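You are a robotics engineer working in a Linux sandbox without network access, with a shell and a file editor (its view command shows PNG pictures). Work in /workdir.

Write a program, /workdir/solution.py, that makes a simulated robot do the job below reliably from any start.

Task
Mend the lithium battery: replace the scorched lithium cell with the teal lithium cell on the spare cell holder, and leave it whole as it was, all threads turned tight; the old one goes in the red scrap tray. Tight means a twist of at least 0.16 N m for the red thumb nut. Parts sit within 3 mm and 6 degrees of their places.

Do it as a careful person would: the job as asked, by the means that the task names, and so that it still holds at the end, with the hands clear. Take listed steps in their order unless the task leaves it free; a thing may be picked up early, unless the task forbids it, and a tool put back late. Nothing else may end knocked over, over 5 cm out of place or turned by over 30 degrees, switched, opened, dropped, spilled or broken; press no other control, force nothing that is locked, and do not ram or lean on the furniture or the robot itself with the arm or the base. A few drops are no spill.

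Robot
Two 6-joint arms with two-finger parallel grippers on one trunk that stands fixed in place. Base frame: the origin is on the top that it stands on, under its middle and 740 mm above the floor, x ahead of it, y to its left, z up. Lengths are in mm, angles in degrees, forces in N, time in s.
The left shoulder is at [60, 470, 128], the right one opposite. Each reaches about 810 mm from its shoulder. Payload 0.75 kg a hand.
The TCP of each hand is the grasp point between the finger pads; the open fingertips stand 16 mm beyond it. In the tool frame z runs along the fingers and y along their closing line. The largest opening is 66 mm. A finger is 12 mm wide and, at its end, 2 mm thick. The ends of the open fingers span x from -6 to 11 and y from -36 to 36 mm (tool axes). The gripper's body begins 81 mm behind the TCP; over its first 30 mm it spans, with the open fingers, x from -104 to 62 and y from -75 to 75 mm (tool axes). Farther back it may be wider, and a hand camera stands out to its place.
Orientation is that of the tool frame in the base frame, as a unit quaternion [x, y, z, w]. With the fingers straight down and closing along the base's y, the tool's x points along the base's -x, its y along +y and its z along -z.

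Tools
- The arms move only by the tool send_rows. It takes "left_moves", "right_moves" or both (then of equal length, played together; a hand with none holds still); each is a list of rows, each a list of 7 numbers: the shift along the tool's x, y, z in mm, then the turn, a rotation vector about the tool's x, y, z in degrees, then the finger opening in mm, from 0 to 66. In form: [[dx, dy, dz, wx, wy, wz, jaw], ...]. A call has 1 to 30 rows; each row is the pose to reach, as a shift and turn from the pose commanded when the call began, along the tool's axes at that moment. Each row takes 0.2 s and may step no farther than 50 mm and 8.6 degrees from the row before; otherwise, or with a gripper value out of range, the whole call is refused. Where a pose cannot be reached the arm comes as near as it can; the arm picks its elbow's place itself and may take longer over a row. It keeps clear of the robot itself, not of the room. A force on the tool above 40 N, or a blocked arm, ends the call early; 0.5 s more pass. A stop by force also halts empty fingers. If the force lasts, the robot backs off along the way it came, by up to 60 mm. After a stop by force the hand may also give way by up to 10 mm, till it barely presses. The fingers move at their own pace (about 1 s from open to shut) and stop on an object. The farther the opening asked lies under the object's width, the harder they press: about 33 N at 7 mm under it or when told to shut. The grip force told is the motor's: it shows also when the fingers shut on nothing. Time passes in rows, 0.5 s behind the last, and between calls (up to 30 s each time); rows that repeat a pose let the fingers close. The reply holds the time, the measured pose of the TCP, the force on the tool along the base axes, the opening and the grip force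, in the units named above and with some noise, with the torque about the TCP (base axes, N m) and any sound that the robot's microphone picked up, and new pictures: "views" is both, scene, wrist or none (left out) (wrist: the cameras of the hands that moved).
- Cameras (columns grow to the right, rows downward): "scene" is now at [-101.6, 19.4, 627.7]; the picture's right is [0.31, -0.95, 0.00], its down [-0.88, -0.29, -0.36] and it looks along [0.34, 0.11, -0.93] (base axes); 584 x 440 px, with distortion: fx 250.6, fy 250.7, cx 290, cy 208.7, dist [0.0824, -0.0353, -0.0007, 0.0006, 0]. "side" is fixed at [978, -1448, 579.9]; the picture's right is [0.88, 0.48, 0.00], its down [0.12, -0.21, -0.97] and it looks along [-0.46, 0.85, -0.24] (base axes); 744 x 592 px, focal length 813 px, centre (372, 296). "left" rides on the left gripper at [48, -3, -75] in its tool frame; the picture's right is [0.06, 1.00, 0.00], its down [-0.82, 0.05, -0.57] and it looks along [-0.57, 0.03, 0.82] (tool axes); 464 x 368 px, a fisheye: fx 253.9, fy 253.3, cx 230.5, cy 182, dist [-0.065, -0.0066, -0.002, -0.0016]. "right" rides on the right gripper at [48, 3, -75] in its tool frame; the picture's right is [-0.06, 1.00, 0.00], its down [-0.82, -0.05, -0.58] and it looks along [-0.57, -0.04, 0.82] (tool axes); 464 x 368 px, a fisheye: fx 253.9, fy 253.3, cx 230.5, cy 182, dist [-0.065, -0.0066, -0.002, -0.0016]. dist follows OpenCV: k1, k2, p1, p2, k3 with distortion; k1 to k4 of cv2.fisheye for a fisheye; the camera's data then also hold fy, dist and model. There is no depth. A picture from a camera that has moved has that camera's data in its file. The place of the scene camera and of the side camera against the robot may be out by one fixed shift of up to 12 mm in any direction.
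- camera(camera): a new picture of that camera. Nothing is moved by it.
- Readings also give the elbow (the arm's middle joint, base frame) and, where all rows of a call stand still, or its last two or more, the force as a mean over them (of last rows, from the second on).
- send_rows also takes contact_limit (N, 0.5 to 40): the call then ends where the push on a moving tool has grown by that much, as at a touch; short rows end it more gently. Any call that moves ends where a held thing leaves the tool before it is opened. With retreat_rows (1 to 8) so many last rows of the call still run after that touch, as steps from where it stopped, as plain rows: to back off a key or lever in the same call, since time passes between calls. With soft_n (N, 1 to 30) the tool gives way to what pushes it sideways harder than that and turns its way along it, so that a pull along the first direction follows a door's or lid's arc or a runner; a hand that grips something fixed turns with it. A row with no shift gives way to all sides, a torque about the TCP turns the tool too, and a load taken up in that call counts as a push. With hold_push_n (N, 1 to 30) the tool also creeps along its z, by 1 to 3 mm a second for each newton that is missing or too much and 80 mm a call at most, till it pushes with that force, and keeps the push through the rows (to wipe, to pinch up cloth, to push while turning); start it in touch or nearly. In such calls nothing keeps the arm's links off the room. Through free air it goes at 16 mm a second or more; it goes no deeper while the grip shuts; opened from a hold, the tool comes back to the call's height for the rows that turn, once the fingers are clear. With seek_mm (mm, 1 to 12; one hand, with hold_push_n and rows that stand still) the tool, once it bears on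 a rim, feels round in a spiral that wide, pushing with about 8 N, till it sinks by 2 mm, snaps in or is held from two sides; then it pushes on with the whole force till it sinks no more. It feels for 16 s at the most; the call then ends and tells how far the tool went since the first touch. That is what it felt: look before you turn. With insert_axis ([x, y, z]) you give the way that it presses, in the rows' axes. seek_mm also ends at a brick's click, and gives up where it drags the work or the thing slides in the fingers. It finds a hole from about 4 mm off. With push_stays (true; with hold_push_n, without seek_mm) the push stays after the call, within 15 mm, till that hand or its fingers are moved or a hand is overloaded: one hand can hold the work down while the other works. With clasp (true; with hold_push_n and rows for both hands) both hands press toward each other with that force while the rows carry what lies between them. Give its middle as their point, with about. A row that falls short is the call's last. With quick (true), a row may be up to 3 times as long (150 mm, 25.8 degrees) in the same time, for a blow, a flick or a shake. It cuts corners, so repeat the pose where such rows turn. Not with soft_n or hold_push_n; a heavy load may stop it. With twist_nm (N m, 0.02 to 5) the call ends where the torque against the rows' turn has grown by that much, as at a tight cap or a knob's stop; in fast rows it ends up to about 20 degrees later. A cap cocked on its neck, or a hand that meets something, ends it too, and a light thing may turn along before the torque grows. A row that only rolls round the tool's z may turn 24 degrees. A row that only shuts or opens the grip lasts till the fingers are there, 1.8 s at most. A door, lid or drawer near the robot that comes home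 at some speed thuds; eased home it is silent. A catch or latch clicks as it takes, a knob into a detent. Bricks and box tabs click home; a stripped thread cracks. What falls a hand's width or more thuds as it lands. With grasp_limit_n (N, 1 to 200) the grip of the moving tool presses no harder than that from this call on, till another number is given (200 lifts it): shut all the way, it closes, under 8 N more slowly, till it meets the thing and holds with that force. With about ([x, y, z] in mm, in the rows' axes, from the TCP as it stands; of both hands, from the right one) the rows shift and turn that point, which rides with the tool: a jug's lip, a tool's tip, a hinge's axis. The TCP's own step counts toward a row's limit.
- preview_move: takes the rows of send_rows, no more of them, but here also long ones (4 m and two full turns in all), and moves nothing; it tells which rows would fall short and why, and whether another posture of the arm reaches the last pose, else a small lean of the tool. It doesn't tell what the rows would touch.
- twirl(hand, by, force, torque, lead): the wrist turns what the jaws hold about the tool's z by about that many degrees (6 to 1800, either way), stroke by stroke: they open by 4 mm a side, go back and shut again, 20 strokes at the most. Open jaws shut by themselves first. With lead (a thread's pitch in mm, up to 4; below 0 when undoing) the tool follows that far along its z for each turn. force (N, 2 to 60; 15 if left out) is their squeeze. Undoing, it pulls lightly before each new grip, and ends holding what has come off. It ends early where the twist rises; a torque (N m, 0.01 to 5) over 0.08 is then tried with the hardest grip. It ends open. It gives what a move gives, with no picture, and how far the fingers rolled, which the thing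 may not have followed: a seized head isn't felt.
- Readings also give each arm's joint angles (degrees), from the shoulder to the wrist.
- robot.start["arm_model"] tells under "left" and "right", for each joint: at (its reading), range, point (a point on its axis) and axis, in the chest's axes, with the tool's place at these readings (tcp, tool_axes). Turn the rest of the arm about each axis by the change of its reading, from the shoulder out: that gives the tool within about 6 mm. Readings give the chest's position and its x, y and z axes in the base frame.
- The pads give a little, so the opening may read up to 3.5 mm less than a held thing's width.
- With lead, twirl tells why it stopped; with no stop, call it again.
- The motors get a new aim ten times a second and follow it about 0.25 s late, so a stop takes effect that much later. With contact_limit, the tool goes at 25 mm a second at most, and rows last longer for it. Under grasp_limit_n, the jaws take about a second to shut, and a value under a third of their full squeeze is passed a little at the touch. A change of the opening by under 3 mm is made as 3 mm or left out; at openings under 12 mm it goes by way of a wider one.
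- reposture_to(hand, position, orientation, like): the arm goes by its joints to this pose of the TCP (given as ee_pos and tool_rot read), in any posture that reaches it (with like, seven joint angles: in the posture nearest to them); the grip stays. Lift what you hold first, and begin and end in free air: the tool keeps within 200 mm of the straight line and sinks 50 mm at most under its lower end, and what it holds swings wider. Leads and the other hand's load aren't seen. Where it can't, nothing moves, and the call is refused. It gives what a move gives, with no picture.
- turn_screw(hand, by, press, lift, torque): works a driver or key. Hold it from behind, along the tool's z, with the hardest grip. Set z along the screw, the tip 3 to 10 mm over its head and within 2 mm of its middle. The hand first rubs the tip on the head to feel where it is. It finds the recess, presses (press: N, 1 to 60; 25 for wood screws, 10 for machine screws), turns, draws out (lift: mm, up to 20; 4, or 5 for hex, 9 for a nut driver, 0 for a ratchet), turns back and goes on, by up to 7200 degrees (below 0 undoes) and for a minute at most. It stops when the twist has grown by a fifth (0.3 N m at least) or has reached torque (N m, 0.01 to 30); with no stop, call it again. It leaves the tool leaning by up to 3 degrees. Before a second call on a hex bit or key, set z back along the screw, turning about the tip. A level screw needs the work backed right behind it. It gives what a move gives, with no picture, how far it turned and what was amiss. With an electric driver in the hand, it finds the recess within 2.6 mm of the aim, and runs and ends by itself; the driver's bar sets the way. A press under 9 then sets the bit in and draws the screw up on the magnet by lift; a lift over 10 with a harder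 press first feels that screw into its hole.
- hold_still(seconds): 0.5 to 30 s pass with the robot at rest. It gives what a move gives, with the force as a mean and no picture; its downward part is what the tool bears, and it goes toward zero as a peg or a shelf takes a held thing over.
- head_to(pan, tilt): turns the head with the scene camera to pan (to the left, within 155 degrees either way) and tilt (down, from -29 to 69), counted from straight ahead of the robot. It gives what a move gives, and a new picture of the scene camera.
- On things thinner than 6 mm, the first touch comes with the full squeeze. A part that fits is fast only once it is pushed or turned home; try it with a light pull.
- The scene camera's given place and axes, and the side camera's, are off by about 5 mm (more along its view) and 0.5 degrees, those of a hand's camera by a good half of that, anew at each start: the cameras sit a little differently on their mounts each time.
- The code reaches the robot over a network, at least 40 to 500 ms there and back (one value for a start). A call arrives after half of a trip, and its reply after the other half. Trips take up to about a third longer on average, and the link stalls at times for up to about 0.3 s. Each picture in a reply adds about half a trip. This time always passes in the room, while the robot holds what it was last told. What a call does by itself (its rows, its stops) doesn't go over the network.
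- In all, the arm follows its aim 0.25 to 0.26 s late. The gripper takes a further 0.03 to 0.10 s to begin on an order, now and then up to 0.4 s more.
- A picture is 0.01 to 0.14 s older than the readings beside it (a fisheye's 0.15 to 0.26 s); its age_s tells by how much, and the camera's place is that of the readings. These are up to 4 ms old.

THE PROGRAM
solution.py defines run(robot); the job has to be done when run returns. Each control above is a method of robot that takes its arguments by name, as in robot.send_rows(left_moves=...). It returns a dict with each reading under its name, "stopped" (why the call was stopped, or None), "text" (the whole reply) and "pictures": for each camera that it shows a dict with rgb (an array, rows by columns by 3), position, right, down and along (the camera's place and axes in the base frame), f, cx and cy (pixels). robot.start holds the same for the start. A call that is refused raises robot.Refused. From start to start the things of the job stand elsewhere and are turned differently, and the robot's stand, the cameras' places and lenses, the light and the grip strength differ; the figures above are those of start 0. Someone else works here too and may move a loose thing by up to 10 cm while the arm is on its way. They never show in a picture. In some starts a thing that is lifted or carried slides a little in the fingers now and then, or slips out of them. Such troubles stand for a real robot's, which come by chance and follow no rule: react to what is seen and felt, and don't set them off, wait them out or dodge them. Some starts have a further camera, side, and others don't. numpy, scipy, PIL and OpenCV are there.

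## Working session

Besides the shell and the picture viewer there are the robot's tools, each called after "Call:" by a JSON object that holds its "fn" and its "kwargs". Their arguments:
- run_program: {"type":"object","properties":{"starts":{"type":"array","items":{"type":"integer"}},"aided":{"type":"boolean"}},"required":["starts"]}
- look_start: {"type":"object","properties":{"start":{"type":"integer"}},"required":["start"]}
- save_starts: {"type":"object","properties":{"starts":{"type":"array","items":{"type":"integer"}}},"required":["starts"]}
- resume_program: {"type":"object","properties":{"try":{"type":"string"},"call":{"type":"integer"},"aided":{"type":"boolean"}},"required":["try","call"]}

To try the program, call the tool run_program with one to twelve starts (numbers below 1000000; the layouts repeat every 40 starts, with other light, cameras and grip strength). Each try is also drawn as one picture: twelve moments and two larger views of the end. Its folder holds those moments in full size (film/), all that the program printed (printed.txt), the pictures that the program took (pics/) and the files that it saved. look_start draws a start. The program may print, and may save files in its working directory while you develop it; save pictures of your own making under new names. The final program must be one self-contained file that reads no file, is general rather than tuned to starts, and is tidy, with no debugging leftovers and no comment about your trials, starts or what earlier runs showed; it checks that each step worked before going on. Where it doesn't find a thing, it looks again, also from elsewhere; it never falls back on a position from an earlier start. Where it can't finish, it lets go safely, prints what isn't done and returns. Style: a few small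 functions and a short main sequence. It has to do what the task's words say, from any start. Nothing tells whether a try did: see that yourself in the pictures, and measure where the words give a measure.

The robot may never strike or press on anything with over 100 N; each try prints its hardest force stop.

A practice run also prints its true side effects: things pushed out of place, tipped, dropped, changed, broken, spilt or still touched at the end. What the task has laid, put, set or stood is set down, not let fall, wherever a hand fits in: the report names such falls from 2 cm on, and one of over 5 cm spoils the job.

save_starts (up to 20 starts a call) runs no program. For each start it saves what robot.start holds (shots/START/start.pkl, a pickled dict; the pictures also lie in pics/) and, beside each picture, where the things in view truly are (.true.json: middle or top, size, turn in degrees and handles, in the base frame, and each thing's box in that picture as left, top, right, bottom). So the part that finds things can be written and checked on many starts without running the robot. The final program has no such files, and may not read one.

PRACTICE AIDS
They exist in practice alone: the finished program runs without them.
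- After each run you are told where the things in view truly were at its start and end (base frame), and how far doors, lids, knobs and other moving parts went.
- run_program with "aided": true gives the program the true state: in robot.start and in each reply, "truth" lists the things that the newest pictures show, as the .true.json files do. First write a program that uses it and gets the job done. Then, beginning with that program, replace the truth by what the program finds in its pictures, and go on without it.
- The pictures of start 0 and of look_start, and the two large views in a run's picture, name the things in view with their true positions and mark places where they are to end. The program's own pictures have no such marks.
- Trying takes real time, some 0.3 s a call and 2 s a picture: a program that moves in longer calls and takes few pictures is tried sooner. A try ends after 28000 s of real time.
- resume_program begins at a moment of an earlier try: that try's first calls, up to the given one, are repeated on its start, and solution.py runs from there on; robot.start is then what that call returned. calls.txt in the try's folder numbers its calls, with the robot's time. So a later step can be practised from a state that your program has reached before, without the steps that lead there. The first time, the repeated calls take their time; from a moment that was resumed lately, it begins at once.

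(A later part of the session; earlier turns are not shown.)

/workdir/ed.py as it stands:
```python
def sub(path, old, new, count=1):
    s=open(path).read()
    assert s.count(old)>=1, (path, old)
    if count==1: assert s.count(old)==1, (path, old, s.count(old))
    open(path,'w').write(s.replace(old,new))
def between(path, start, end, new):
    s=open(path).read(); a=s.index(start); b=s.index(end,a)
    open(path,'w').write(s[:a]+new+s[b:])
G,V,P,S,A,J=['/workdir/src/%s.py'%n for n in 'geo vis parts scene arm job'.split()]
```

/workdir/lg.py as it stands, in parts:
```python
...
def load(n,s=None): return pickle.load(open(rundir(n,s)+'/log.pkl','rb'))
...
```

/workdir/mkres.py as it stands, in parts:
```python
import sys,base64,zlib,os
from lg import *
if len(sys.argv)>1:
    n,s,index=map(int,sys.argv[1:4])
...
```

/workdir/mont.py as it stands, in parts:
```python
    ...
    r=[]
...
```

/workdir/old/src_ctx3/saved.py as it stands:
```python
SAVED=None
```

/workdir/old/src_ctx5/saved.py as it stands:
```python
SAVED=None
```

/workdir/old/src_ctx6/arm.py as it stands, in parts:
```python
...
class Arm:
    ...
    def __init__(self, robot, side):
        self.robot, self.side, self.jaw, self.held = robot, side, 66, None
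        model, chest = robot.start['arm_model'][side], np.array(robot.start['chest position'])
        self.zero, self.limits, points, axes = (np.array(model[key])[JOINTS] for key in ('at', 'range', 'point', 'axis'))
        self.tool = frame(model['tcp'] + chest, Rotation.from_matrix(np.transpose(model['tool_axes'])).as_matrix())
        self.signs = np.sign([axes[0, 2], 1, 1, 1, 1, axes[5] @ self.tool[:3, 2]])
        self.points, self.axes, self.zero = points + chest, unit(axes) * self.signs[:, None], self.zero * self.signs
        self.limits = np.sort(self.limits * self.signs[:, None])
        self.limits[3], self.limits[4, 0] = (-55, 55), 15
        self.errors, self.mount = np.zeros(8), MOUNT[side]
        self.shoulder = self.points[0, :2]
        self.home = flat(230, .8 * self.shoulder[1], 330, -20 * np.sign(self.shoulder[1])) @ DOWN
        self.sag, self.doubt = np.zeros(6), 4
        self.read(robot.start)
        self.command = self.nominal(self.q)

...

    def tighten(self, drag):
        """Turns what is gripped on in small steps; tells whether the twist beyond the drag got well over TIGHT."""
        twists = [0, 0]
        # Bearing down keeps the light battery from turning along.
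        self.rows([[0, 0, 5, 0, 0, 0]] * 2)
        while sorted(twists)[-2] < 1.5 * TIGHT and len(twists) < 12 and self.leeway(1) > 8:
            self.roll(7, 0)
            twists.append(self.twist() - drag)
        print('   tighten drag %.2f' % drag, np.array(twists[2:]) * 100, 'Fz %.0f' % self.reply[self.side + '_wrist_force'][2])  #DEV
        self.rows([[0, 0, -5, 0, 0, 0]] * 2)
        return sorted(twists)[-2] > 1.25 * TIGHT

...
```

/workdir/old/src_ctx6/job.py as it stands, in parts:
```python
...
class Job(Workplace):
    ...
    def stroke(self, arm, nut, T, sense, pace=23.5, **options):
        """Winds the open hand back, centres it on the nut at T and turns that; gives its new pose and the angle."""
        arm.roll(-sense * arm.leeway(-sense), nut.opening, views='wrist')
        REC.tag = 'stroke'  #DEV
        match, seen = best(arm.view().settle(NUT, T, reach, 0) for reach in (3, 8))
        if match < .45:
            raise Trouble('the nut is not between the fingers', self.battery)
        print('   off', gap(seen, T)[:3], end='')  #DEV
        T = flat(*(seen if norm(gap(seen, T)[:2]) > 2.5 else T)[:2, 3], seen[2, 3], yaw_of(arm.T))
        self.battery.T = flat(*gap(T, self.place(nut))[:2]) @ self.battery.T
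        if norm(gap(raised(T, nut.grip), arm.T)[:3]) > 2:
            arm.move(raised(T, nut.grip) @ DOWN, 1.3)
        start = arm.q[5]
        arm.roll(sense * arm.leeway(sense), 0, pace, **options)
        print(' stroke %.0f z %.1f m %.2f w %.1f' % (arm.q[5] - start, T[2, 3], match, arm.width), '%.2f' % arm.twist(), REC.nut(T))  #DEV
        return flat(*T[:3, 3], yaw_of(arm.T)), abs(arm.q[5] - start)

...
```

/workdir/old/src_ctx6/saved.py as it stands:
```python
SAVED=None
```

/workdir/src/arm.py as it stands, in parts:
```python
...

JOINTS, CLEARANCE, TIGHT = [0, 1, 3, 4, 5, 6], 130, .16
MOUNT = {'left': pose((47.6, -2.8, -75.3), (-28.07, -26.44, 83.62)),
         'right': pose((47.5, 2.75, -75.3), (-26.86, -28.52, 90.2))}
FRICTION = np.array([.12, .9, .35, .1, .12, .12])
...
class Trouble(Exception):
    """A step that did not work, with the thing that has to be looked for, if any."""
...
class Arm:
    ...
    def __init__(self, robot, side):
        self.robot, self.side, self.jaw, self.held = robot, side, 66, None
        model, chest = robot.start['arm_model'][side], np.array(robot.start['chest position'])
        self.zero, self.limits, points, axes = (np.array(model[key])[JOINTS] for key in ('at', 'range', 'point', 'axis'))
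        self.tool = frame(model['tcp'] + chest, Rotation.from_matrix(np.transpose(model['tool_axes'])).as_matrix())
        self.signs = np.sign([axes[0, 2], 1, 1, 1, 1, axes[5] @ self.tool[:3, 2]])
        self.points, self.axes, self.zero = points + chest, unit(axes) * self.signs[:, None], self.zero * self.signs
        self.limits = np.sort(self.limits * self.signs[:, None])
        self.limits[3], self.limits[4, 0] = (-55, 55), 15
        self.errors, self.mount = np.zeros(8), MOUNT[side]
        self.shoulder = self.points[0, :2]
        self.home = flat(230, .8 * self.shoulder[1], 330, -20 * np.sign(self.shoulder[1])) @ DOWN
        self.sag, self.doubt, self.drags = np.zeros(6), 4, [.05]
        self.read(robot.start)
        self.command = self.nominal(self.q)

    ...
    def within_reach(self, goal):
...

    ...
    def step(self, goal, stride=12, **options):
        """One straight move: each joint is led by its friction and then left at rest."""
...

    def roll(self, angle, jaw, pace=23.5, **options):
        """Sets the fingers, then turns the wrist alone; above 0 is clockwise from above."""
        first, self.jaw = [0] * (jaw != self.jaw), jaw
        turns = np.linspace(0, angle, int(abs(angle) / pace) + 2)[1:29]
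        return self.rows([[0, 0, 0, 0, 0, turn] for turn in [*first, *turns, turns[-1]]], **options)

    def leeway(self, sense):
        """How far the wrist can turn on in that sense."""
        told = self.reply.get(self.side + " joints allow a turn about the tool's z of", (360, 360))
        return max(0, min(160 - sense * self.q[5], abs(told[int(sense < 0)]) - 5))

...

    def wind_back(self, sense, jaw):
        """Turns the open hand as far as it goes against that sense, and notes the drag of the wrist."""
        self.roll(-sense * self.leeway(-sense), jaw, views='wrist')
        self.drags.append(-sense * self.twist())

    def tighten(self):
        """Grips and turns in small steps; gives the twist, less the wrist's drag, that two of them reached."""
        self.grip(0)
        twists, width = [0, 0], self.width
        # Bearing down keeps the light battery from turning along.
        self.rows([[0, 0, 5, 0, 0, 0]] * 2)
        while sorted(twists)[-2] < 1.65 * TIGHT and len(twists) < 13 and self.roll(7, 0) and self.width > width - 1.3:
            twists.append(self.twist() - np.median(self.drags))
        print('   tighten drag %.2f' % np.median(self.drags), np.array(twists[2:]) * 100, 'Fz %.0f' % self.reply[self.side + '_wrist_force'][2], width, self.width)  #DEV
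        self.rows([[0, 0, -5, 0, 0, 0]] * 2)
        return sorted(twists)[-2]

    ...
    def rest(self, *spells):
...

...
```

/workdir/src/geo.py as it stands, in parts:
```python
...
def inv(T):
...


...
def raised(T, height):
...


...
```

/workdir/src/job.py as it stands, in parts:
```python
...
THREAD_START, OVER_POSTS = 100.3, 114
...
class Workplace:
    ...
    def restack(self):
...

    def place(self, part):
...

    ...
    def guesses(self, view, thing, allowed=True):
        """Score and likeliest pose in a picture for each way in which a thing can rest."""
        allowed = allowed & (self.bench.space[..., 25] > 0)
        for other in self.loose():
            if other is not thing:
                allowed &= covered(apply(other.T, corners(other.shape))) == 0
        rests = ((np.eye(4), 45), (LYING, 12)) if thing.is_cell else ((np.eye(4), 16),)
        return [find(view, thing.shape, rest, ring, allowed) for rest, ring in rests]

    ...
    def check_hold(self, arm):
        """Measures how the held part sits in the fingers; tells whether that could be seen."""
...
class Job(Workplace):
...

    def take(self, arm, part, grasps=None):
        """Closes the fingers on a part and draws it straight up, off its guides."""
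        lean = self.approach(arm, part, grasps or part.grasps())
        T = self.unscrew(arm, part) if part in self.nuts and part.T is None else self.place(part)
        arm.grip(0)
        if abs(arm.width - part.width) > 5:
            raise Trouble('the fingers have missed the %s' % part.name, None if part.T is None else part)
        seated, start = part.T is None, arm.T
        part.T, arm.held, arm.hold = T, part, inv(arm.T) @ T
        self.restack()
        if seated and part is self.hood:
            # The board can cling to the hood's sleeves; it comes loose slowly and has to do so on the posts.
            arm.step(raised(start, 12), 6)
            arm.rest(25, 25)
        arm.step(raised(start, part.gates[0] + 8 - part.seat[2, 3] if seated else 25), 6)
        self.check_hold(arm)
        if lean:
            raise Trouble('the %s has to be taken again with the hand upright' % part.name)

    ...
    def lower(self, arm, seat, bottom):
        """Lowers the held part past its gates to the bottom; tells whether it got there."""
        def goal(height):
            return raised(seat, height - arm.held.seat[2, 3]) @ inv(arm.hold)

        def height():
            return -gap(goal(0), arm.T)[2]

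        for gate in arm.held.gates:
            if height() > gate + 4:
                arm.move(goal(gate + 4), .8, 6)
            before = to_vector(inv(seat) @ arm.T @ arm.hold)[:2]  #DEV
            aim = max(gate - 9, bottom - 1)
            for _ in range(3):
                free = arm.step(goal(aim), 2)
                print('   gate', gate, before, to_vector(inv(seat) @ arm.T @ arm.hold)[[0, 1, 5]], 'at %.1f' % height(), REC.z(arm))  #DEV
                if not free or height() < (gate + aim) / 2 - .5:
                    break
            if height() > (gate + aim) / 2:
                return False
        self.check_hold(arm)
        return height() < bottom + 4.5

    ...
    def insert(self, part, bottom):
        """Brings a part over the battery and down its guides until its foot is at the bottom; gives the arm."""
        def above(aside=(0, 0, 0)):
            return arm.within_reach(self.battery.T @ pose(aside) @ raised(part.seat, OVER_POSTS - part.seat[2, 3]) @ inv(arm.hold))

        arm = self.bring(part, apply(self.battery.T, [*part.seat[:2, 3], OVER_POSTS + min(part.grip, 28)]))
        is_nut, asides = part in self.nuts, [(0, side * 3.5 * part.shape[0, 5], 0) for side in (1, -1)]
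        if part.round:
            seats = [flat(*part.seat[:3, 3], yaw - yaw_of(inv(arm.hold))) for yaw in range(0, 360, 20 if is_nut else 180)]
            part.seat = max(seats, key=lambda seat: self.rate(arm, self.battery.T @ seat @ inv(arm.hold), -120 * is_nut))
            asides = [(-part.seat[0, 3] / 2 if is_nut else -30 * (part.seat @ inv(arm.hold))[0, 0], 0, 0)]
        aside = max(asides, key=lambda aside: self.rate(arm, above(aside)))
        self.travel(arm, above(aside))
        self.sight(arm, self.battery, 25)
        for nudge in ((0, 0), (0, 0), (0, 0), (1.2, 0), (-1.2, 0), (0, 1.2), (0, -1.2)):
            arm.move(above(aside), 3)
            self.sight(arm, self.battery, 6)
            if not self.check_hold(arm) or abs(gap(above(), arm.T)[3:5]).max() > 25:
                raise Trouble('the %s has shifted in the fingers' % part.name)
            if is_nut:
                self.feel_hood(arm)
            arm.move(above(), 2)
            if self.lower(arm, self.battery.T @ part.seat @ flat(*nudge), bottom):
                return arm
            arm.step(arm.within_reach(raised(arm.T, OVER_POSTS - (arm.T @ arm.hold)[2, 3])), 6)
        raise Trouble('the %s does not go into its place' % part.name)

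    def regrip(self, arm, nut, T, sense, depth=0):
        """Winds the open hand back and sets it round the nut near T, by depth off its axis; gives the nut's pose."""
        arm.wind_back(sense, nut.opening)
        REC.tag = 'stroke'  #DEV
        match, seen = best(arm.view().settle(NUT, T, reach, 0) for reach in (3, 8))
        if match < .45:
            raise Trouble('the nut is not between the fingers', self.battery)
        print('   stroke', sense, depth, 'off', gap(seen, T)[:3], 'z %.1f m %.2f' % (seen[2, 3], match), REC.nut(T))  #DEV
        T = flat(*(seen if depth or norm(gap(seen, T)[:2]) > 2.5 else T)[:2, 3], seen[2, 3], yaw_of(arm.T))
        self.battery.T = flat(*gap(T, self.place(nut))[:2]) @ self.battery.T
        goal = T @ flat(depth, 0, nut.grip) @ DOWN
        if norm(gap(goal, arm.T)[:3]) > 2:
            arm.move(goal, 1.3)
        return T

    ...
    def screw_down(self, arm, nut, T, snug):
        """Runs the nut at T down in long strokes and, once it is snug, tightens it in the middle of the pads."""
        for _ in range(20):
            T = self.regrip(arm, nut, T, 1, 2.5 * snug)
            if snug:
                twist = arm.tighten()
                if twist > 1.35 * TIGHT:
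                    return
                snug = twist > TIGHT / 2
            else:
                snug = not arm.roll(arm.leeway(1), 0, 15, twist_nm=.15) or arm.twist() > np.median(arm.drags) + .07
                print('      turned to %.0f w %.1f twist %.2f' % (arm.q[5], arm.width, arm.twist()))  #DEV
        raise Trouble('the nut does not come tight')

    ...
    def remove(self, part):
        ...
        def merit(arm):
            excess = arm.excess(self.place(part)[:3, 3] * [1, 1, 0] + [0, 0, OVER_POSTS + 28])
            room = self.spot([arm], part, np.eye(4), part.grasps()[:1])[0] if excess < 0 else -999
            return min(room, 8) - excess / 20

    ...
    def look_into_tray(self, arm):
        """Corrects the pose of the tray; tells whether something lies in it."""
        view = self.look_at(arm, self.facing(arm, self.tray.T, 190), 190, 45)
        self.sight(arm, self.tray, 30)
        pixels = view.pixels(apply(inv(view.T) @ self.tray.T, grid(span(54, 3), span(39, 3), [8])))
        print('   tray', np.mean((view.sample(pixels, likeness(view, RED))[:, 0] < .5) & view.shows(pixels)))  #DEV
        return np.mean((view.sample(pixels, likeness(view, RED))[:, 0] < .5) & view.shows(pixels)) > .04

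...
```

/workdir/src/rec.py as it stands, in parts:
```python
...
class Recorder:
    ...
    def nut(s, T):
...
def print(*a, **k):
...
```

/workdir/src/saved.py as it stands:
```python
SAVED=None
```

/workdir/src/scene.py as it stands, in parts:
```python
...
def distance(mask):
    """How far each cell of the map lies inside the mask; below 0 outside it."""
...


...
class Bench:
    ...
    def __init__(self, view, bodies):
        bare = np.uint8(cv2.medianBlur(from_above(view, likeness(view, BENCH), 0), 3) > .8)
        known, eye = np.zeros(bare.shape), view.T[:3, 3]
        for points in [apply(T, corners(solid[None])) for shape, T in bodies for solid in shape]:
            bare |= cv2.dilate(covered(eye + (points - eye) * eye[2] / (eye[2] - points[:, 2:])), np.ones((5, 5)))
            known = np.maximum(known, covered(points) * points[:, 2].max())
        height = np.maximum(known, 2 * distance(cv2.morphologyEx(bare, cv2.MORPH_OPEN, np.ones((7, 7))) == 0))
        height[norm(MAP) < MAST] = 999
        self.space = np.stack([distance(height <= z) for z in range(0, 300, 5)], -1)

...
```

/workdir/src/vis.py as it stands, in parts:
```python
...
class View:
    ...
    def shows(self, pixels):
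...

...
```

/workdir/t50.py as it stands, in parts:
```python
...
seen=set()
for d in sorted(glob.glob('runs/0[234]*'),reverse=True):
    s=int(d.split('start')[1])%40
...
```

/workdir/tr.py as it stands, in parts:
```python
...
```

```bash
cd /workdir && grep -E "==|spot|Trouble" runs/046_start82/debug.txt | head -24; python3 tr.py 46 82 150 176 leaflet | cut -c1-200
```

```text
== 1 take off the nut call 38 t=123
   spot nut left [ 76 192   0] 280 34.3628 18.5
   spot nut right [ 112 -180    0] 80 30.362799 18.3
   spot nut left [ 76 192   0] 320 33.5752 18.6
== 2 take off the nut call 76 t=246
   spot nut left [ -8 204   0] 260 28.0 17.6
   spot nut right [ 112 -180    0] 80 29.5752 18.2
   spot nut right [ 112 -192    0] 120 45.5752 18.3
== 3 take off the hood call 121 t=381
   spot hood left [ -8 204   0] 260 28.0 17.6
   spot hood right [ 208 -120    0] 60 30.362799 17.6
   spot hood left [ -8 204   0] 260 28.0 17.6
== 4 take off the board call 149 t=496
   spot board left [364 144   0] 20 24.0 11.5
   spot board right [ 172 -216    0] 60 30.362799 17.9
   spot board left [364 144   0] 20 24.0 11.5
== 5 take off the spacer call 174 t=552
   spot spacer left [ 88 120   0] 140 19.987598 9.2
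   spot spacer right [ 196 -180    0] 60 28.0 17.7
   spot spacer left [ 88 120   0] 140 19.987598 9.2
== 6 find the scorched cell call 201 t=615
== 7 put it into the tray call 205 t=626
== 8 fit the spare cell call 233 t=701
== 9 fit the spacer call 266 t=770
150 send l 6 [  0  -4 -86   0   0   0  59] t499 [-13.6, 204.1, 148.5] 58.9 F [ 0  3 -6]  [('leaflet', [393, -133, 133], -93.0, 0)] 
151 send l 15 [ 207  211 -188    0   -2  -79   59] t503 [234.1, 370.3, 332.1] 58.9 F [ -3   1 -10]  [('leaflet', [393, -133, 133], -93.0, 0)] 
152 head r 0  t504 [230.3, -368.6, 330.6] 33.5 F [1 1 0]  [('leaflet', [393, -133, 133], -93.0, 0)] 
153 send l 19 [ -50 -374  193   -1    0  -65   66] t510 [142.6, -0.9, 146.5] 65.9 F [-2  8 -3]  [('leaflet', [393, -133, 133], -93.0, 0)] 
154 send l 1 [ 0  0  0  0  0  0 66] t511 [142.1, -1.0, 146.6] 65.9 F [-1  2  0]  [('leaflet', [393, -133, 133], -93.0, 0)] 
155 send l 5 [-28   0  19   0   0   0  25] t514 [162.6, 16.5, 122.6] 25.4 F [  2 -10   0]  [('leaflet', [393, -133, 133], -93.0, 0)] 
156 send l 4 [-1  1 -4  0  0  0 25] t515 [163.2, 18.3, 126.9] 25.4 F [  2 -10   1]  [('leaflet', [393, -133, 133], -93.0, 0)] 
157 send l 1 [ 0  0  0  0  0  0 25] t516 [163.2, 18.4, 127.0] 25.4 F [  2 -10   1]  [('leaflet', [393, -133, 133], -93.0, 0)] 
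158 send l 5 [ 0  0 18  0  0  0 25] t519 [163.1, 19.0, 113.8] 25.4 F [-3  9 -2]  [('leaflet', [393, -133, 133], -93.0, 0)] 
159 send l 4 [ 0  0  2  0  0  0 25] t521 [163.3, 18.5, 112.7] 25.4 F [-3  9 -3]  [('leaflet', [393, -133, 133], -93.0, 0)] 
160 send l 4 [ 0  0  1  0  0  0 25] t523 [163.7, 18.1, 109.8] 25.4 F [ 0  4 -1]  [('leaflet', [393, -133, 133], -93.0, 0)] 
161 send l 5 [ 0  0 14  0  0  0 25] t525 [163.0, 17.8, 96.3] 25.4 F [ 1 -7  2]  [('leaflet', [393, -133, 133], -93.0, 0)] 
162 send l 1 [0 0 0 0 0 0 0] t526 [163.4, 17.6, 96.2] 16.8 F [  2 -10   4]  [('leaflet', [393, -133, 133], -93.0, 0)] 
163 send l 10 [  1   0 -40   0   0   0   0] t529 [163.4, 17.5, 130.2] 16.8 F [ 0 -1 -4]  [('leaflet', [393, -133, 133], -93.0, 0)] 
164 send l 1 [0 0 0 0 0 0 0] t530 [163.5, 17.4, 130.5] 16.8 F [ 0 -1 -4]  [('leaflet', [393, -133, 133], -93.0, 0)] 
165 send l 4 [  0   0 -19   0   0   0   0] t532 [163.6, 17.8, 149.1] 16.8 F [-1  6 -6]  [('leaflet', [393, -133, 133], -93.0, 0)] 
166 send l 11 [-230  -48   -6    1    0   24    0] t536 [363.0, 138.7, 157.1] 16.8 F [-2  1 -2]  [('leaflet', [393, -133, 133], -93.0, 0)] 
167 send l 7 [ -2   2 113   0  -1   0   0] t538 [363.2, 137.4, 48.8] 16.8 F [-3  1  3]  [('leaflet', [407, -134, 133], -96.0, 0)] 
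168 send l 4 [-1  2  5 -1  0 -1  0] t540 [363.0, 139.5, 43.5] 16.8 F [-3  1  3]  [('leaflet', [409, -134, 133], -97.0, 0)] 
169 send l 1 [0 0 0 0 0 0 0] t541 [363.1, 139.5, 43.5] 16.8 F [-2  1  3]  [('leaflet', [409, -134, 133], -97.0, 0)] 
170 send l 6 [ 0  1 15  0  0  0  0] t544 [363.7, 141.6, 27.1] 16.8 F [-1  1  4]  [('leaflet', [415, -135, 133], -98.0, 0)] 
171 send l 6 [0 0 7 0 0 0 0] t546 [364.1, 140.9, 24.3] 16.8 F [-3  1  9]  [('leaflet', [416, -136, 133], -98.0, 0)] 
172 send l 1 [ 0  0  0  0  0  0 25] t548 [364.1, 140.8, 24.4] 25.0 F [ 1 -1  1]  [('leaflet', [416, -136, 133], -98.0, 0)] 
173 send l 7 [ -1  -1 -35   0   0   0  25] t550 [363.0, 143.4, 46.0] 25.0 F [ 4 -4 -2]  [('leaflet', [416, -136, 133], -98.0, 0)] 
174 send l 1 [ 0  0  0  0  0  0 25] t552 [363.1, 143.3, 46.2] 25.0 F [ 4 -4 -2]  [('leaflet', [416, -136, 133], -98.0, 0)] 
175 send l 7 [ -1   1 -95   0   1   0  25] t554 [363.5, 144.1, 141.7] 25.0 F [-5  5 -7]  [('leaflet', [416, -136, 133], -98.0, 0)] 
```

View /workdir/runs/046_start82/film.png

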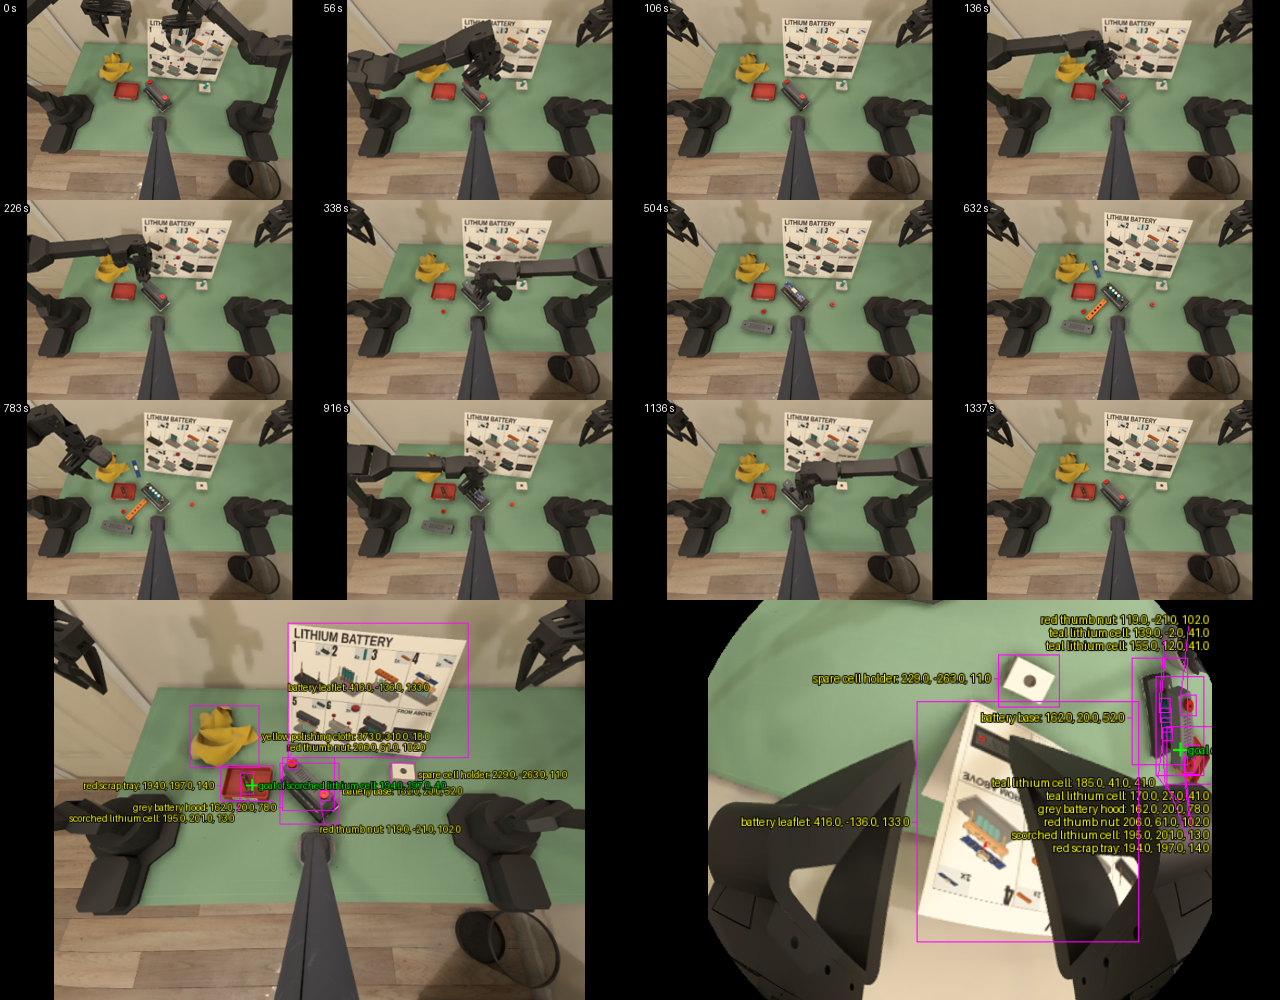

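```bash
cd /workdir && sed -i "s#glob.glob('runs/0\[234\]\*')#glob.glob('runs/0[2345]*')#" t50.py && (python3 t50.py > v/t50_a.txt 2>&1 &) ; sleep 3; python3 - <<'E'
from ed import *
sub(S, """        height = np.maximum(known, 2 * distance(cv2.morphologyEx(bare, cv2.MORPH_OPEN, np.ones((7, 7))) == 0))
""", """        inside = distance(cv2.morphologyEx(bare, cv2.MORPH_OPEN, np.ones((7, 7))) == 0)
        height = np.maximum(known, np.interp(inside, [0, 20, 63], [0, 40, 300]))
""")
sub(J, "self.bench.space[..., 25] > 0", "self.bench.space[..., -1] > 0")
E
python3 t50.py > v/t50_b.txt 2>&1; sleep 5; paste -d'\n' <(sort -n v/t50_a.txt) <(sort -n v/t50_b.txt) | awk 'NR%2{a=$0;next}{if(a!=$0){print a; print "   "$0}}'
```

```text
0 l 18(284) | l 16(444) | l 19(276) | l 15(485) | l 12(518)
   0 l 17(280) | l 15(471) | l 17(276) | l 14(501) | l 10(324)
1 r 19(281) | r 17(278) | r 18(405) | r 17(279) | r 16(290)
   1 r 19(281) | r 17(352) | r 17(269) | r 16(466) | r 16(274)
2 l 19(279) | r 18(295) | l 18(275) | l 11(446) | l 9(351)
   2 l 19(279) | r 18(295) | l 18(275) | l 7(351) | r! 18(315)
3 l 18(283) | r 19(283) | r 18(294) | r 18(278) | r 15(274)
   3 l 18(283) | r 19(283) | r 17(267) | r 18(278) | r 15(274)
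4 r 19(278) | r 18(295) | r 17(272) | r 17(281) | r 17(403)
   4 r 19(278) | r 17(270) | r 17(405) | r 17(278) | r 12(336)
5 l 19(285) | l 18(347) | l 18(278) | l 16(460) | l 11(367)
   5 l 19(285) | l 18(347) | l 18(278) | l 16(460) | l 7(559)
6 l 18(275) | l 18(278) | l 17(262) | l 16(268) | l 9(558)
   6 l 18(275) | l 18(278) | l 17(262) | l 13(329) | l 8(231)
7 l 19(278) | l 18(288) | l 17(272) | l 8(569) | l 4(236)
   7 l 19(278) | l 18(288) | l 11(338) | l 11(230) | r! 18(283)
8 l 18(278) | r 18(297) | l 17(274) | l 11(535) | r! 16(370)
   8 l 18(278) | r 18(297) | l 17(274) | l 11(535) | r! 16(275)
9 l 18(281) | l 17(279) | l 17(417) | l 14(235) | l 10(550)
   9 l 18(281) | l 17(279) | l 17(417) | l 14(235) | l 10(539)
10 l 17(278) | r 19(277) | r 18(278) | r 17(278) | r 14(278)
   10 l 17(278) | r 19(285) | r 18(278) | r 16(282) | r 14(349)
11 l 19(278) | l 18(283) | l 18(267) | l 17(275) | l 8(571)
   11 l 19(278) | l 18(283) | l 18(267) | l 14(338) | l 8(571)
12 l 18(283) | r 18(285) | l 18(278) | l 18(287) | l 9(390)
   12 l 18(283) | r 18(285) | l 18(278) | l 17(324) | r! 18(283)
13 l 19(278) | l 18(272) | l 16(446) | l 15(379) | l 13(520)
   13 l 19(278) | l 16(258) | l 16(440) | l 14(233) | l 11(527)
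14 r 17(280) | r 16(443) | r 17(385) | r 15(282) | r 11(504)
   14 r 16(443) | r 16(425) | r 16(240) | r 15(278) | r 12(493)
15 l 18(278) | r 18(295) | l 18(274) | l 13(245) | r! 17(278)
   15 l 18(278) | r 18(281) | l 18(274) | l 13(245) | r! 17(275)
16 l 18(278) | r 18(283) | l 18(275) | l 17(258) | l 14(439)
   16 l 18(278) | r 18(283) | l 17(254) | l 17(272) | l 11(431)
17 l 18(279) | r 18(317) | r 18(281) | r 17(275) | l! 17(274)
   17 l 18(279) | r 18(279) | r 17(336) | r 17(275) | l! 17(274)
19 l 18(274) | r 18(295) | l 19(278) | l 17(422) | l 11(247)
   19 l 18(274) | r 18(295) | l 19(278) | l 14(454) | l 6(236)
20 l 18(278) | r 18(278) | r 18(278) | r 18(275) | l! 17(275)
   20 l 18(278) | r 18(280) | r 18(278) | r 18(278) | r 9(342)
21 l 18(269) | r 18(273) | l 18(272) | l 17(273) | l 14(492)
   21 l 18(269) | r 18(273) | l 17(268) | l 17(273) | l 11(508)
23 l 17(321) | l 16(433) | l 19(276) | l 16(463) | l 13(507)
   23 l 17(305) | l 16(470) | l 16(276) | l 13(507) | l 7(571)
24 l 18(295) | r 18(294) | r 17(254) | r 16(482) | r 11(243)
   24 l 18(295) | r 18(272) | r 17(379) | r 15(244) | r 11(242)
25 r 19(278) | r 18(270) | r 17(279) | r 16(250) | r 16(281)
   25 r 19(278) | r 18(270) | r 16(274) | r 17(274) | r 15(239)
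26 r 18(285) | r 18(358) | r 18(272) | r 17(278) | r 17(284)
   26 r 18(285) | r 18(358) | r 18(272) | r 17(278) | r 16(469)
27 l 18(278) | r 18(281) | l 18(275) | l 18(274) | l 15(347)
   27 l 18(278) | r 18(281) | l 18(275) | l 18(274) | l 14(344)
29 l 18(272) | r 18(295) | l 19(278) | l 17(387) | l 15(492)
   29 l 18(269) | r 18(295) | l 19(279) | l 17(387) | l 15(492)
30 l 17(407) | l 17(434) | l 17(267) | l 15(470) | l 11(516)
   30 l 17(425) | l 16(455) | l 12(235) | l 13(478) | l 8(549)
31 l 18(280) | l 17(267) | l 16(461) | l 12(233) | l 8(570)
   31 l 18(280) | l 17(266) | l 10(455) | l 11(258) | l 8(570)
32 l 18(283) | r 18(278) | r 18(274) | r 17(275) | r 16(269)
   32 l 18(283) | r 18(278) | r 18(274) | r 17(275) | r 16(278)
33 l 19(281) | l 18(272) | l 13(514) | l 16(258) | l 13(338)
   33 l 19(281) | l 18(268) | l 14(338) | l 16(258) | l 10(558)
34 l 18(278) | r 18(283) | l 17(274) | l 15(354) | r! 17(407)
   34 l 18(278) | r 18(283) | l 17(274) | l 15(354) | r! 17(363)
38 r 18(270) | r 16(274) | r 16(278) | r 14(245) | r 7(576)
   38 r 16(274) | r 14(332) | r 18(268) | r 13(230) | r 7(568)
39 l 19(278) | r 18(295) | l 18(275) | l 12(259) | l 9(558)
   39 l 19(278) | r 18(295) | l 18(275) | l 9(565) | r! 17(278)
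```

```bash
cd /workdir && python3 - <<'E'
from lg import *
log,notes=load(46,69)
for i in range(237,244):
    nm,k,r=log[i]
    rows=k.get('right_moves',[])
    print(i,nm,len(rows),np.array(rows[-1]).round(0) if rows else '',r['right_ee_pos'],r['right_joint angles'],r['right_wrist_force'],r['right_moment'])
print(log[242][2]['text'][:900]); print(np.array(log[242][1]['right_moves']).round(1))
import re
for n in (41,43,45,46):
  for d in sorted(glob.glob('runs/%03d_start*'%n)):
    log,notes=pickle.load(open(d+'/log.pkl','rb'))
    for i,(nm,k,r) in enumerate(log):
        if r.get('stopped') and 'limit' in r['stopped']:
            side='left' if 'left_moves' in k else 'right'
            print(d[5:],i,side,r[side+'_ee_pos'],r[side+'_joint angles'],r['stopped'][:75])
E
```

```text
237 send_rows 8 [ -0.   0. -25.  -0.  -0.  -0.   0.] [286.1, -242.0, 78.0] [45.0, 0.1, 0.0, 119.9, 0.5, 59.7, 5.3] [-2.1, -2.2, -6.0] [0.18, -0.14, -0.02]
238 send_rows 1 [0. 0. 0. 0. 0. 0. 0.] [286.2, -241.8, 78.2] [45.0, 0.1, 0.0, 119.9, 0.5, 59.7, 5.3] [-2.0, -2.1, -3.5] [0.15, -0.14, 0.0]
239 send_rows 7 [   0.    3. -104.   -0.    0.   -0.    0.] [283.4, -241.0, 181.5] [45.4, -6.9, 0.0, 106.8, 0.5, 79.7, 5.3] [-0.5, 0.3, -3.4] [0.05, 0.09, -0.02]
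240 send_rows 15 [-79. 338.   8.  -0.   1. -32.   0.] [129.3, 69.5, 177.9] [82.6, 46.3, 0.0, 27.0, 0.3, 107.2, 10.7] [-2.5, -16.9, -6.5] [0.15, -0.11, -0.04]
241 send_rows 1 [0. 0. 0. 0. 0. 0. 0.] [129.3, 69.5, 178.0] [82.6, 46.4, 0.0, 27.0, 0.3, 107.2, 10.7] [-2.0, -15.1, -6.3] [0.12, -0.11, -0.03]
242 send_rows 4 [ 2. -0. 13.  0.  0.  2.  0.] [129.2, 67.7, 153.7] [82.6, 44.9, 0.0, 34.6, 0.2, 102.4, 12.7] [-1.6, 0.1, -0.9] [0.01, -0.12, -0.05]
243 send_rows 4 [  2.   1. -37.  -2.  -3.  -0.   0.] [127.7, 68.0, 181.9] [82.3, 43.7, 0.0, 31.2, 1.5, 104.5, 12.3] [-1.0, -7.4, -8.4] [0.41, 0.07, 0.01]
time: 676.8
left_ee_pos: [235.1, 359.7, 332.1]
left_tool_rot: [0.176, 0.984, -0.028, 0.006]
left_wrist_force: [0.7, 0.1, 0.7]
left_moment: [0.02, -0.09, 0.01]
left_width: 65.7
left_grip_force: 0.0
left_joint angles: [29.6, -26.2, 0.0, 95.1, 2.9, 109.4, 10.2]
left_elbow: [-9.0, 509.1, 423.0]
right_ee_pos: [129.2, 67.7, 153.7]
right_tool_rot: [-0.572, 0.82, -0.011, -0.013]
right_wrist_force: [-1.6, 0.1, -0.9]
right_moment: [0.01, -0.12, -0.05]
right_width: 16.8
right_grip_force: 31.2
right_joint angles: [82.6, 44.9, 0.0, 34.6, 0.2, 102.4, 12.7]
right_elbow: [93.0, -218.0, 298.9]
right joints allow a turn about the tool's z of: [160.0, -180.0]
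chest position: [-0.1, -0.1, 128.0]
chest axes: [[1.0, 0.0, 0.0], [0.0, 1.0, 0.0], [0.0, 0.0, 1.0]]
head pan, tilt: [0.1, 66.0]
stops so far: 1, the hardest at 40 N
stopped in row 4 (right hand): the force on the tool passed its limit at 40 N (the rea
[[ 1.5 -0.  -4.9  0.  -0.3 -0.2  0. ]
 [ 3.2  0.2  6.4  0.  -0.4  2.3  0. ]
 [ 3.2  0.2  6.4  0.  -0.4  2.3  0. ]
 [ 2.  -0.3 13.1  0.1  0.3  2.3  0. ]]
041_start41 237 left [222.0, 151.4, 66.6] [85.5, 37.0, 0.0, 93.3, -45.0, 104.7, -17.0] stopped in row 6 (left hand): the force on the tool passed its limit at 40 
041_start48 185 left [507.2, 361.3, 150.7] [13.9, 22.0, 0.0, 74.4, -0.6, 85.2, -37.0] stopped in row 15 (left hand): the force on the tool passed its limit at 46
041_start48 188 left [499.6, 406.1, 173.7] [8.8, 17.9, 0.0, 76.3, -1.2, 87.0, -33.7] stopped in row 12 (left hand): the force on the tool passed its limit at 53
041_start48 191 left [499.9, 414.6, 175.9] [7.9, 18.1, 0.0, 75.6, -1.7, 88.1, -36.0] stopped in row 12 (left hand): the force on the tool passed its limit at 87
041_start48 194 left [498.5, 414.8, 176.4] [7.7, 17.5, 0.0, 76.3, -1.2, 87.5, -34.2] stopped in row 11 (left hand): the force on the tool passed its limit at 51
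041_start48 197 left [499.9, 417.7, 175.0] [7.5, 17.9, 0.0, 76.1, -1.6, 87.6, -36.0] stopped in row 11 (left hand): the force on the tool passed its limit at 54
041_start48 200 left [499.4, 412.5, 175.1] [8.1, 18.0, 0.0, 75.9, -1.5, 87.7, -35.0] stopped in row 11 (left hand): the force on the tool passed its limit at 52
041_start48 203 left [498.7, 416.5, 174.1] [7.6, 17.6, 0.0, 76.6, -1.4, 87.2, -34.6] stopped in row 12 (left hand): the force on the tool passed its limit at 46
041_start48 206 left [499.3, 415.2, 174.3] [7.7, 17.9, 0.0, 76.3, -1.3, 87.4, -35.3] stopped in row 11 (left hand): the force on the tool passed its limit at 48
041_start48 209 left [499.3, 415.4, 174.4] [7.7, 17.9, 0.0, 76.1, -1.5, 87.6, -35.6] stopped in row 11 (left hand): the force on the tool passed its limit at 52
041_start48 212 left [500.3, 420.5, 174.7] [6.9, 18.1, 0.0, 75.8, -1.2, 87.9, -37.5] stopped in row 11 (left hand): the force on the tool passed its limit at 54
043_start74 229 left [217.5, 236.0, 108.5] [62.8, 20.3, 0.0, 98.5, -10.1, 107.5, -14.3] stopped in row 13 (left hand): the force on the tool passed its limit at 49
045_start46 209 left [199.3, 336.7, 59.7] [81.3, 5.1, 0.0, 139.0, -36.7, 80.7, -21.9] stopped in row 5 (left hand): the force on the tool passed its limit at 42 
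045_start69 28 right [121.6, 57.5, 187.2] [83.1, 41.6, 0.0, 34.2, 0.7, 105.2, -7.5] stopped in row 8 (right hand): the force on the tool passed its limit at 40
046_start69 242 right [129.2, 67.7, 153.7] [82.6, 44.9, 0.0, 34.6, 0.2, 102.4, 12.7] stopped in row 4 (right hand): the force on the tool passed its limit at 40
```

```bash
cd /workdir && python3 - <<'E'
from ed import *
between(A, "    def roll(self, angle", "    def leeway(self", '''    def roll(self, angle, jaw, pace=23.5, press=0, **options):
        """Sets the fingers, then turns the wrist alone (above 0 clockwise), aiming by press below its place."""
        first, self.jaw = [(0, 0)] * (jaw != self.jaw), jaw
        turns = np.linspace(0, angle, int(abs(angle) / pace) + 2)[:28]
        rows = first + [(press, turn) for turn in turns] + [(0, turns[-1])]
        return self.rows([[0, 0, down, 0, 0, turn] for down, turn in rows], **options)

''')
between(A, "    def wind_back(self", "    def tighten(self):", '')
sub(A, "def tighten(self):", "def tighten(self, drag):")
sub(A, "less the wrist's drag, that", "less the drag, that")
sub(A, "self.twist() - np.median(self.drags))", "self.twist() - drag)")
sub(A, "% np.median(self.drags), np", "% drag, np")
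sub(A, "        self.sag, self.doubt, self.drags = np.zeros(6), 4, [.05]\n", "        self.sag, self.doubt = np.zeros(6), 4\n")
sub(A, "< 1.65 * TIGHT", "< 1.55 * TIGHT")
sub(A, "        # Bearing down keeps the light battery from turning along.\n        self.rows([[0, 0, 5, 0, 0, 0]] * 2)", "        self.rows([[0, 0, PRESS, 0, 0, 0]] * 2)")
sub(A, "self.rows([[0, 0, -5, 0, 0, 0]] * 2)", "self.rows([[0, 0, -PRESS, 0, 0, 0]] * 2)")
sub(A, "JOINTS, CLEARANCE, TIGHT = [0, 1, 3, 4, 5, 6], 130, .16\n", "JOINTS, CLEARANCE, TIGHT = [0, 1, 3, 4, 5, 6], 130, .16\nPRESS = 6  # Aiming this far below a gripped nut keeps the light battery from turning along.\n")
sub(J, "        arm.wind_back(sense, nut.opening)\n", "        arm.roll(-sense * arm.leeway(-sense), nut.opening, views='wrist')\n")
between(J, "        for _ in range(20):\n            T = self.regrip", "        raise Trouble('the nut does not come tight')", '''        drags = [.06, .07]
        for _ in range(20):
            T = self.regrip(arm, nut, T, 1, 2.5 * snug)
            if snug:
                twist = arm.tighten(np.median(drags))
                if twist > 1.25 * TIGHT:
                    return
                snug = twist > TIGHT * .6
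            else:
                snug = not arm.roll(arm.leeway(1), 0, 15, PRESS, twist_nm=.15) or arm.twist() > np.median(drags) + .07
                drags += [] if snug else [arm.twist()]
                print('      turned to %.0f w %.1f twist %.2f' % (arm.q[5], arm.width, arm.twist()))  #DEV
''')
between(J, "        seated, start = part.T is None, arm.T\n", "        self.check_hold(arm)\n        if lean:", '''        height = part.gates[0] + 8 if part.T is None else T[2, 3] + 25
        part.T, arm.held, arm.hold = T, part, inv(arm.T) @ T
        self.restack()
        self.draw_up(arm, height)
''')
sub(J, "    def take(self, arm, part, grasps=None):", '''    def draw_up(self, arm, height):
        """Lifts the held part straight up until its foot is at that height."""
        start, foot = arm.T, (arm.T @ arm.hold)[2, 3]
        if arm.held is self.hood and 50 < foot < 70:
            # The board can cling to the hood's sleeves; it comes loose slowly and has to do so on the posts.
            arm.step(raised(start, 72 - foot), 6)
            arm.rest(25, 25)
        arm.step(arm.within_reach(raised(start, height - foot)), 6)

    def take(self, arm, part, grasps=None):''')
sub(J, "            arm.step(arm.within_reach(raised(arm.T, OVER_POSTS - (arm.T @ arm.hold)[2, 3])), 6)\n", "            self.draw_up(arm, OVER_POSTS)\n")
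sub(J, "        for gate in arm.held.gates:\n", "        slack = 4.5\n        for gate in arm.held.gates:\n")
sub(J, """                return False
        self.check_hold(arm)
        return height() < bottom + 4.5""", """                slack = 1
                break
        self.check_hold(arm)
        return height() < bottom + slack""")
sub(J, "min(room, 8) - excess / 20", "min(room, 12) - excess / 20")
sub(J, "view.shows(pixels)) > .04", "view.shows(pixels)) > .03")
E
grep -n "def draw_up" -A32 src/job.py; python3 mkres.py 46 85 12
```

```text
302:    def draw_up(self, arm, height):
303-        """Lifts the held part straight up until its foot is at that height."""
304-        start, foot = arm.T, (arm.T @ arm.hold)[2, 3]
305-        if arm.held is self.hood and 50 < foot < 70:
306-            # The board can cling to the hood's sleeves; it comes loose slowly and has to do so on the posts.
307-            arm.step(raised(start, 72 - foot), 6)
308-            arm.rest(25, 25)
309-        arm.step(arm.within_reach(raised(start, height - foot)), 6)
310-
311-    def take(self, arm, part, grasps=None):
312-        """Closes the fingers on a part and draws it straight up, off its guides."""
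313-        lean = self.approach(arm, part, grasps or part.grasps())
314-        T = self.unscrew(arm, part) if part in self.nuts and part.T is None else self.place(part)
315-        arm.grip(0)
316-        if abs(arm.width - part.width) > 5:
317-            raise Trouble('the fingers have missed the %s' % part.name, None if part.T is None else part)
318-        height = part.gates[0] + 8 if part.T is None else T[2, 3] + 25
319-        part.T, arm.held, arm.hold = T, part, inv(arm.T) @ T
320-        self.restack()
321-        self.draw_up(arm, height)
322-        self.check_hold(arm)
323-        if lean:
324-            raise Trouble('the %s has to be taken again with the hand upright' % part.name)
325-
326-    def bring(self, part, target):
327-        """Gets a part into a hand that reaches the target too, by way of the bench if need be; gives that arm."""
328-        if part is self.spare and part.lies():
329-            self.stand_up(part)
330-        places = np.array([self.place(part)[:3, 3] + [0, 0, part.grip + (80 if part.T is None else 30)], target])
331-        arm = min(self.arms, key=lambda arm: arm.excess(places).max())
332-        if arm.excess(places).max() > 0:
333-            giver, arm = sorted(self.arms, key=lambda arm: arm.excess(places[0]))
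334-            self.survey()
610083 solution.py
resume 046_start85 call 373
```

Call:
{"fn": "resume_program", "kwargs": {"try": "046_start85", "call": 373, "aided": true}}

```text
start 85: the program ran to its end; ended at 1242 s after 112 calls; force stops 0; side effects: none; picture: runs/047_start85/film.png
truly, at the start (base frame, mm): battery base middle [270.0, 138.0, 52.0], turned -74.0 degrees; teal lithium cell middle [262.0, 168.0, 41.0], turned -74.0 degrees; teal lithium cell middle [267.0, 148.0, 41.0], turned -74.0 degrees; teal lithium cell middle [337.0, -74.0, 33.0], turned -15.0 degrees; teal lithium cell middle [279.0, 108.0, 41.0], turned -74.0 degrees; grey battery hood middle [270.0, 138.0, 78.0], turned -74.0 degrees; red thumb nut middle [254.0, 196.0, 102.0], turned -74.0 degrees; red thumb nut middle [286.0, 80.0, 102.0], turned -74.0 degrees; scorched lithium cell middle [273.0, 128.0, 41.0], turned -74.0 degrees; red scrap tray top [249.0, 348.0, 4.0], turned -78.0 degrees; yellow polishing cloth middle [423.0, 460.0, 18.0], its own corners [[497.0, 440.0, 1.0], [512.0, 524.0, 7.0], [339.0, 437.0, 1.0], [414.0, 334.0, 1.0]], 29% lying open; red scrap tray middle [249.0, 348.0, 14.0], turned -78.0 degrees; spare cell holder middle [280.0, -140.0, 11.0], turned -106.0 degrees
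truly, at the end (base frame, mm): battery base middle [263.0, 142.0, 52.0], turned -73.0 degrees; teal lithium cell middle [254.0, 172.0, 41.0], turned -73.0 degrees; teal lithium cell middle [260.0, 152.0, 41.0], turned -73.0 degrees; teal lithium cell middle [267.0, 132.0, 41.0], turned -18.0 degrees; teal lithium cell middle [272.0, 111.0, 41.0], turned -73.0 degrees; grey battery hood middle [263.0, 142.0, 78.0], turned -73.0 degrees; red thumb nut middle [246.0, 199.0, 102.0], turned -85.0 degrees; red thumb nut middle [281.0, 84.0, 102.0], turned -120.0 degrees; scorched lithium cell middle [247.0, 349.0, 13.0], turned 131.0 degrees; red scrap tray top [249.0, 348.0, 4.0], turned -78.0 degrees; red scrap tray middle [249.0, 348.0, 14.0], turned -78.0 degrees; yellow polishing cloth middle [423.0, 460.0, 18.0], its own corners [[497.0, 440.0, 1.0], [512.0, 524.0, 7.0], [339.0, 437.0, 1.0], [414.0, 334.0, 1.0]], 29% lying open; spare cell holder middle [280.0, -140.0, 11.0], turned -106.0 degrees
The battery is mended.
```

```bash
cd /workdir && grep -E "stroke|turned|tighten|==|seat" runs/047_start85/debug.txt | cut -c1-170; python3 mkres.py
```

```text
   stroke 1 0.0 off [ 0.7  0.6 -0.1] z 98.5 m 0.71 z100 rel -67 tilt 0 base [268.0, 135.0] -70
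      turned to 160 w 22.3 twist 0.01
   stroke 1 0.0 off [-0.2  0.4 -0.4] z 98.1 m 0.69 z99 rel -107 tilt 0 base [268.0, 135.0] -70
      turned to 160 w 22.9 twist -0.01
   stroke 1 0.0 off [-0.2 -0.6  0.1] z 98.2 m 0.67 z98 rel -147 tilt 0 base [267.0, 135.0] -70
      turned to 159 w 22.5 twist 0.09
   stroke 1 0.0 off [-0.1 -0.8 -0.3] z 98.0 m 0.68 z98 rel 170 tilt 0 base [268.0, 135.0] -70
      turned to 160 w 22.5 twist 0.08
   stroke 1 0.0 off [-0.3 -1.5 -0.1] z 97.8 m 0.70 z97 rel 131 tilt 0 base [267.0, 135.0] -70
      turned to 159 w 22.9 twist 0.07
   stroke 1 0.0 off [-0.3 -1.2 -0.6] z 97.2 m 0.67 z96 rel 90 tilt 0 base [267.0, 135.0] -70
      turned to 153 w 22.3 twist -0.23
   stroke 1 2.5 off [-0.  -1.3 -0.6] z 96.6 m 0.67 z96 rel 37 tilt 0 base [268.0, 135.0] -70
   tighten drag 0.07 [ 8.5 13.1 26.7 33.8] Fz 9 22.9 22.3
   seat nut [ 0.1 -0.1 -1.2  0.   0.   0. ] 0.88 true [-5 -2  1] t0/0
== 13 fasten the nut call 429 t=1068
   stroke 1 0.0 off [-0.2 -0.3  0.6] z 99.8 m 0.68 z100 rel -110 tilt 0 base [267.0, 136.0] -72
      turned to 159 w 22.7 twist 0.08
   stroke 1 0.0 off [ 0.2 -0.3 -0.2] z 99.6 m 0.70 z99 rel -149 tilt 0 base [267.0, 136.0] -72
      turned to 159 w 22.7 twist -0.01
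   stroke 1 0.0 off [-0.   0.4 -0.8] z 98.8 m 0.67 z98 rel 165 tilt 0 base [267.0, 136.0] -72
      turned to 160 w 22.3 twist 0.02
   stroke 1 0.0 off [-0.4  1.2 -0.6] z 98.2 m 0.68 z98 rel 129 tilt 0 base [266.0, 137.0] -72
      turned to 160 w 22.7 twist 0.00
   stroke 1 0.0 off [-0.5  1.5 -0.5] z 97.7 m 0.68 z97 rel 91 tilt 0 base [266.0, 138.0] -72
      turned to 160 w 22.3 twist 0.04
   stroke 1 0.0 off [-0.9  1.2 -0.7] z 97.0 m 0.72 z96 rel 42 tilt 0 base [266.0, 138.0] -72
      turned to 160 w 22.3 twist 0.18
   stroke 1 2.5 off [-1.5  2.8 -0.9] z 96.1 m 0.73 z96 rel 3 tilt 0 base [265.0, 139.0] -72
   tighten drag 0.04 [ 5.8  9.6 32.2 29. ] Fz 12 22.9 22.3
   seat nut [-0.3 -0.  -0.7  0.  -0.1  0. ] 0.88 true [-4 -1  0] t0/0
== 14 end call 484 t=1234
70696 solution.py
```

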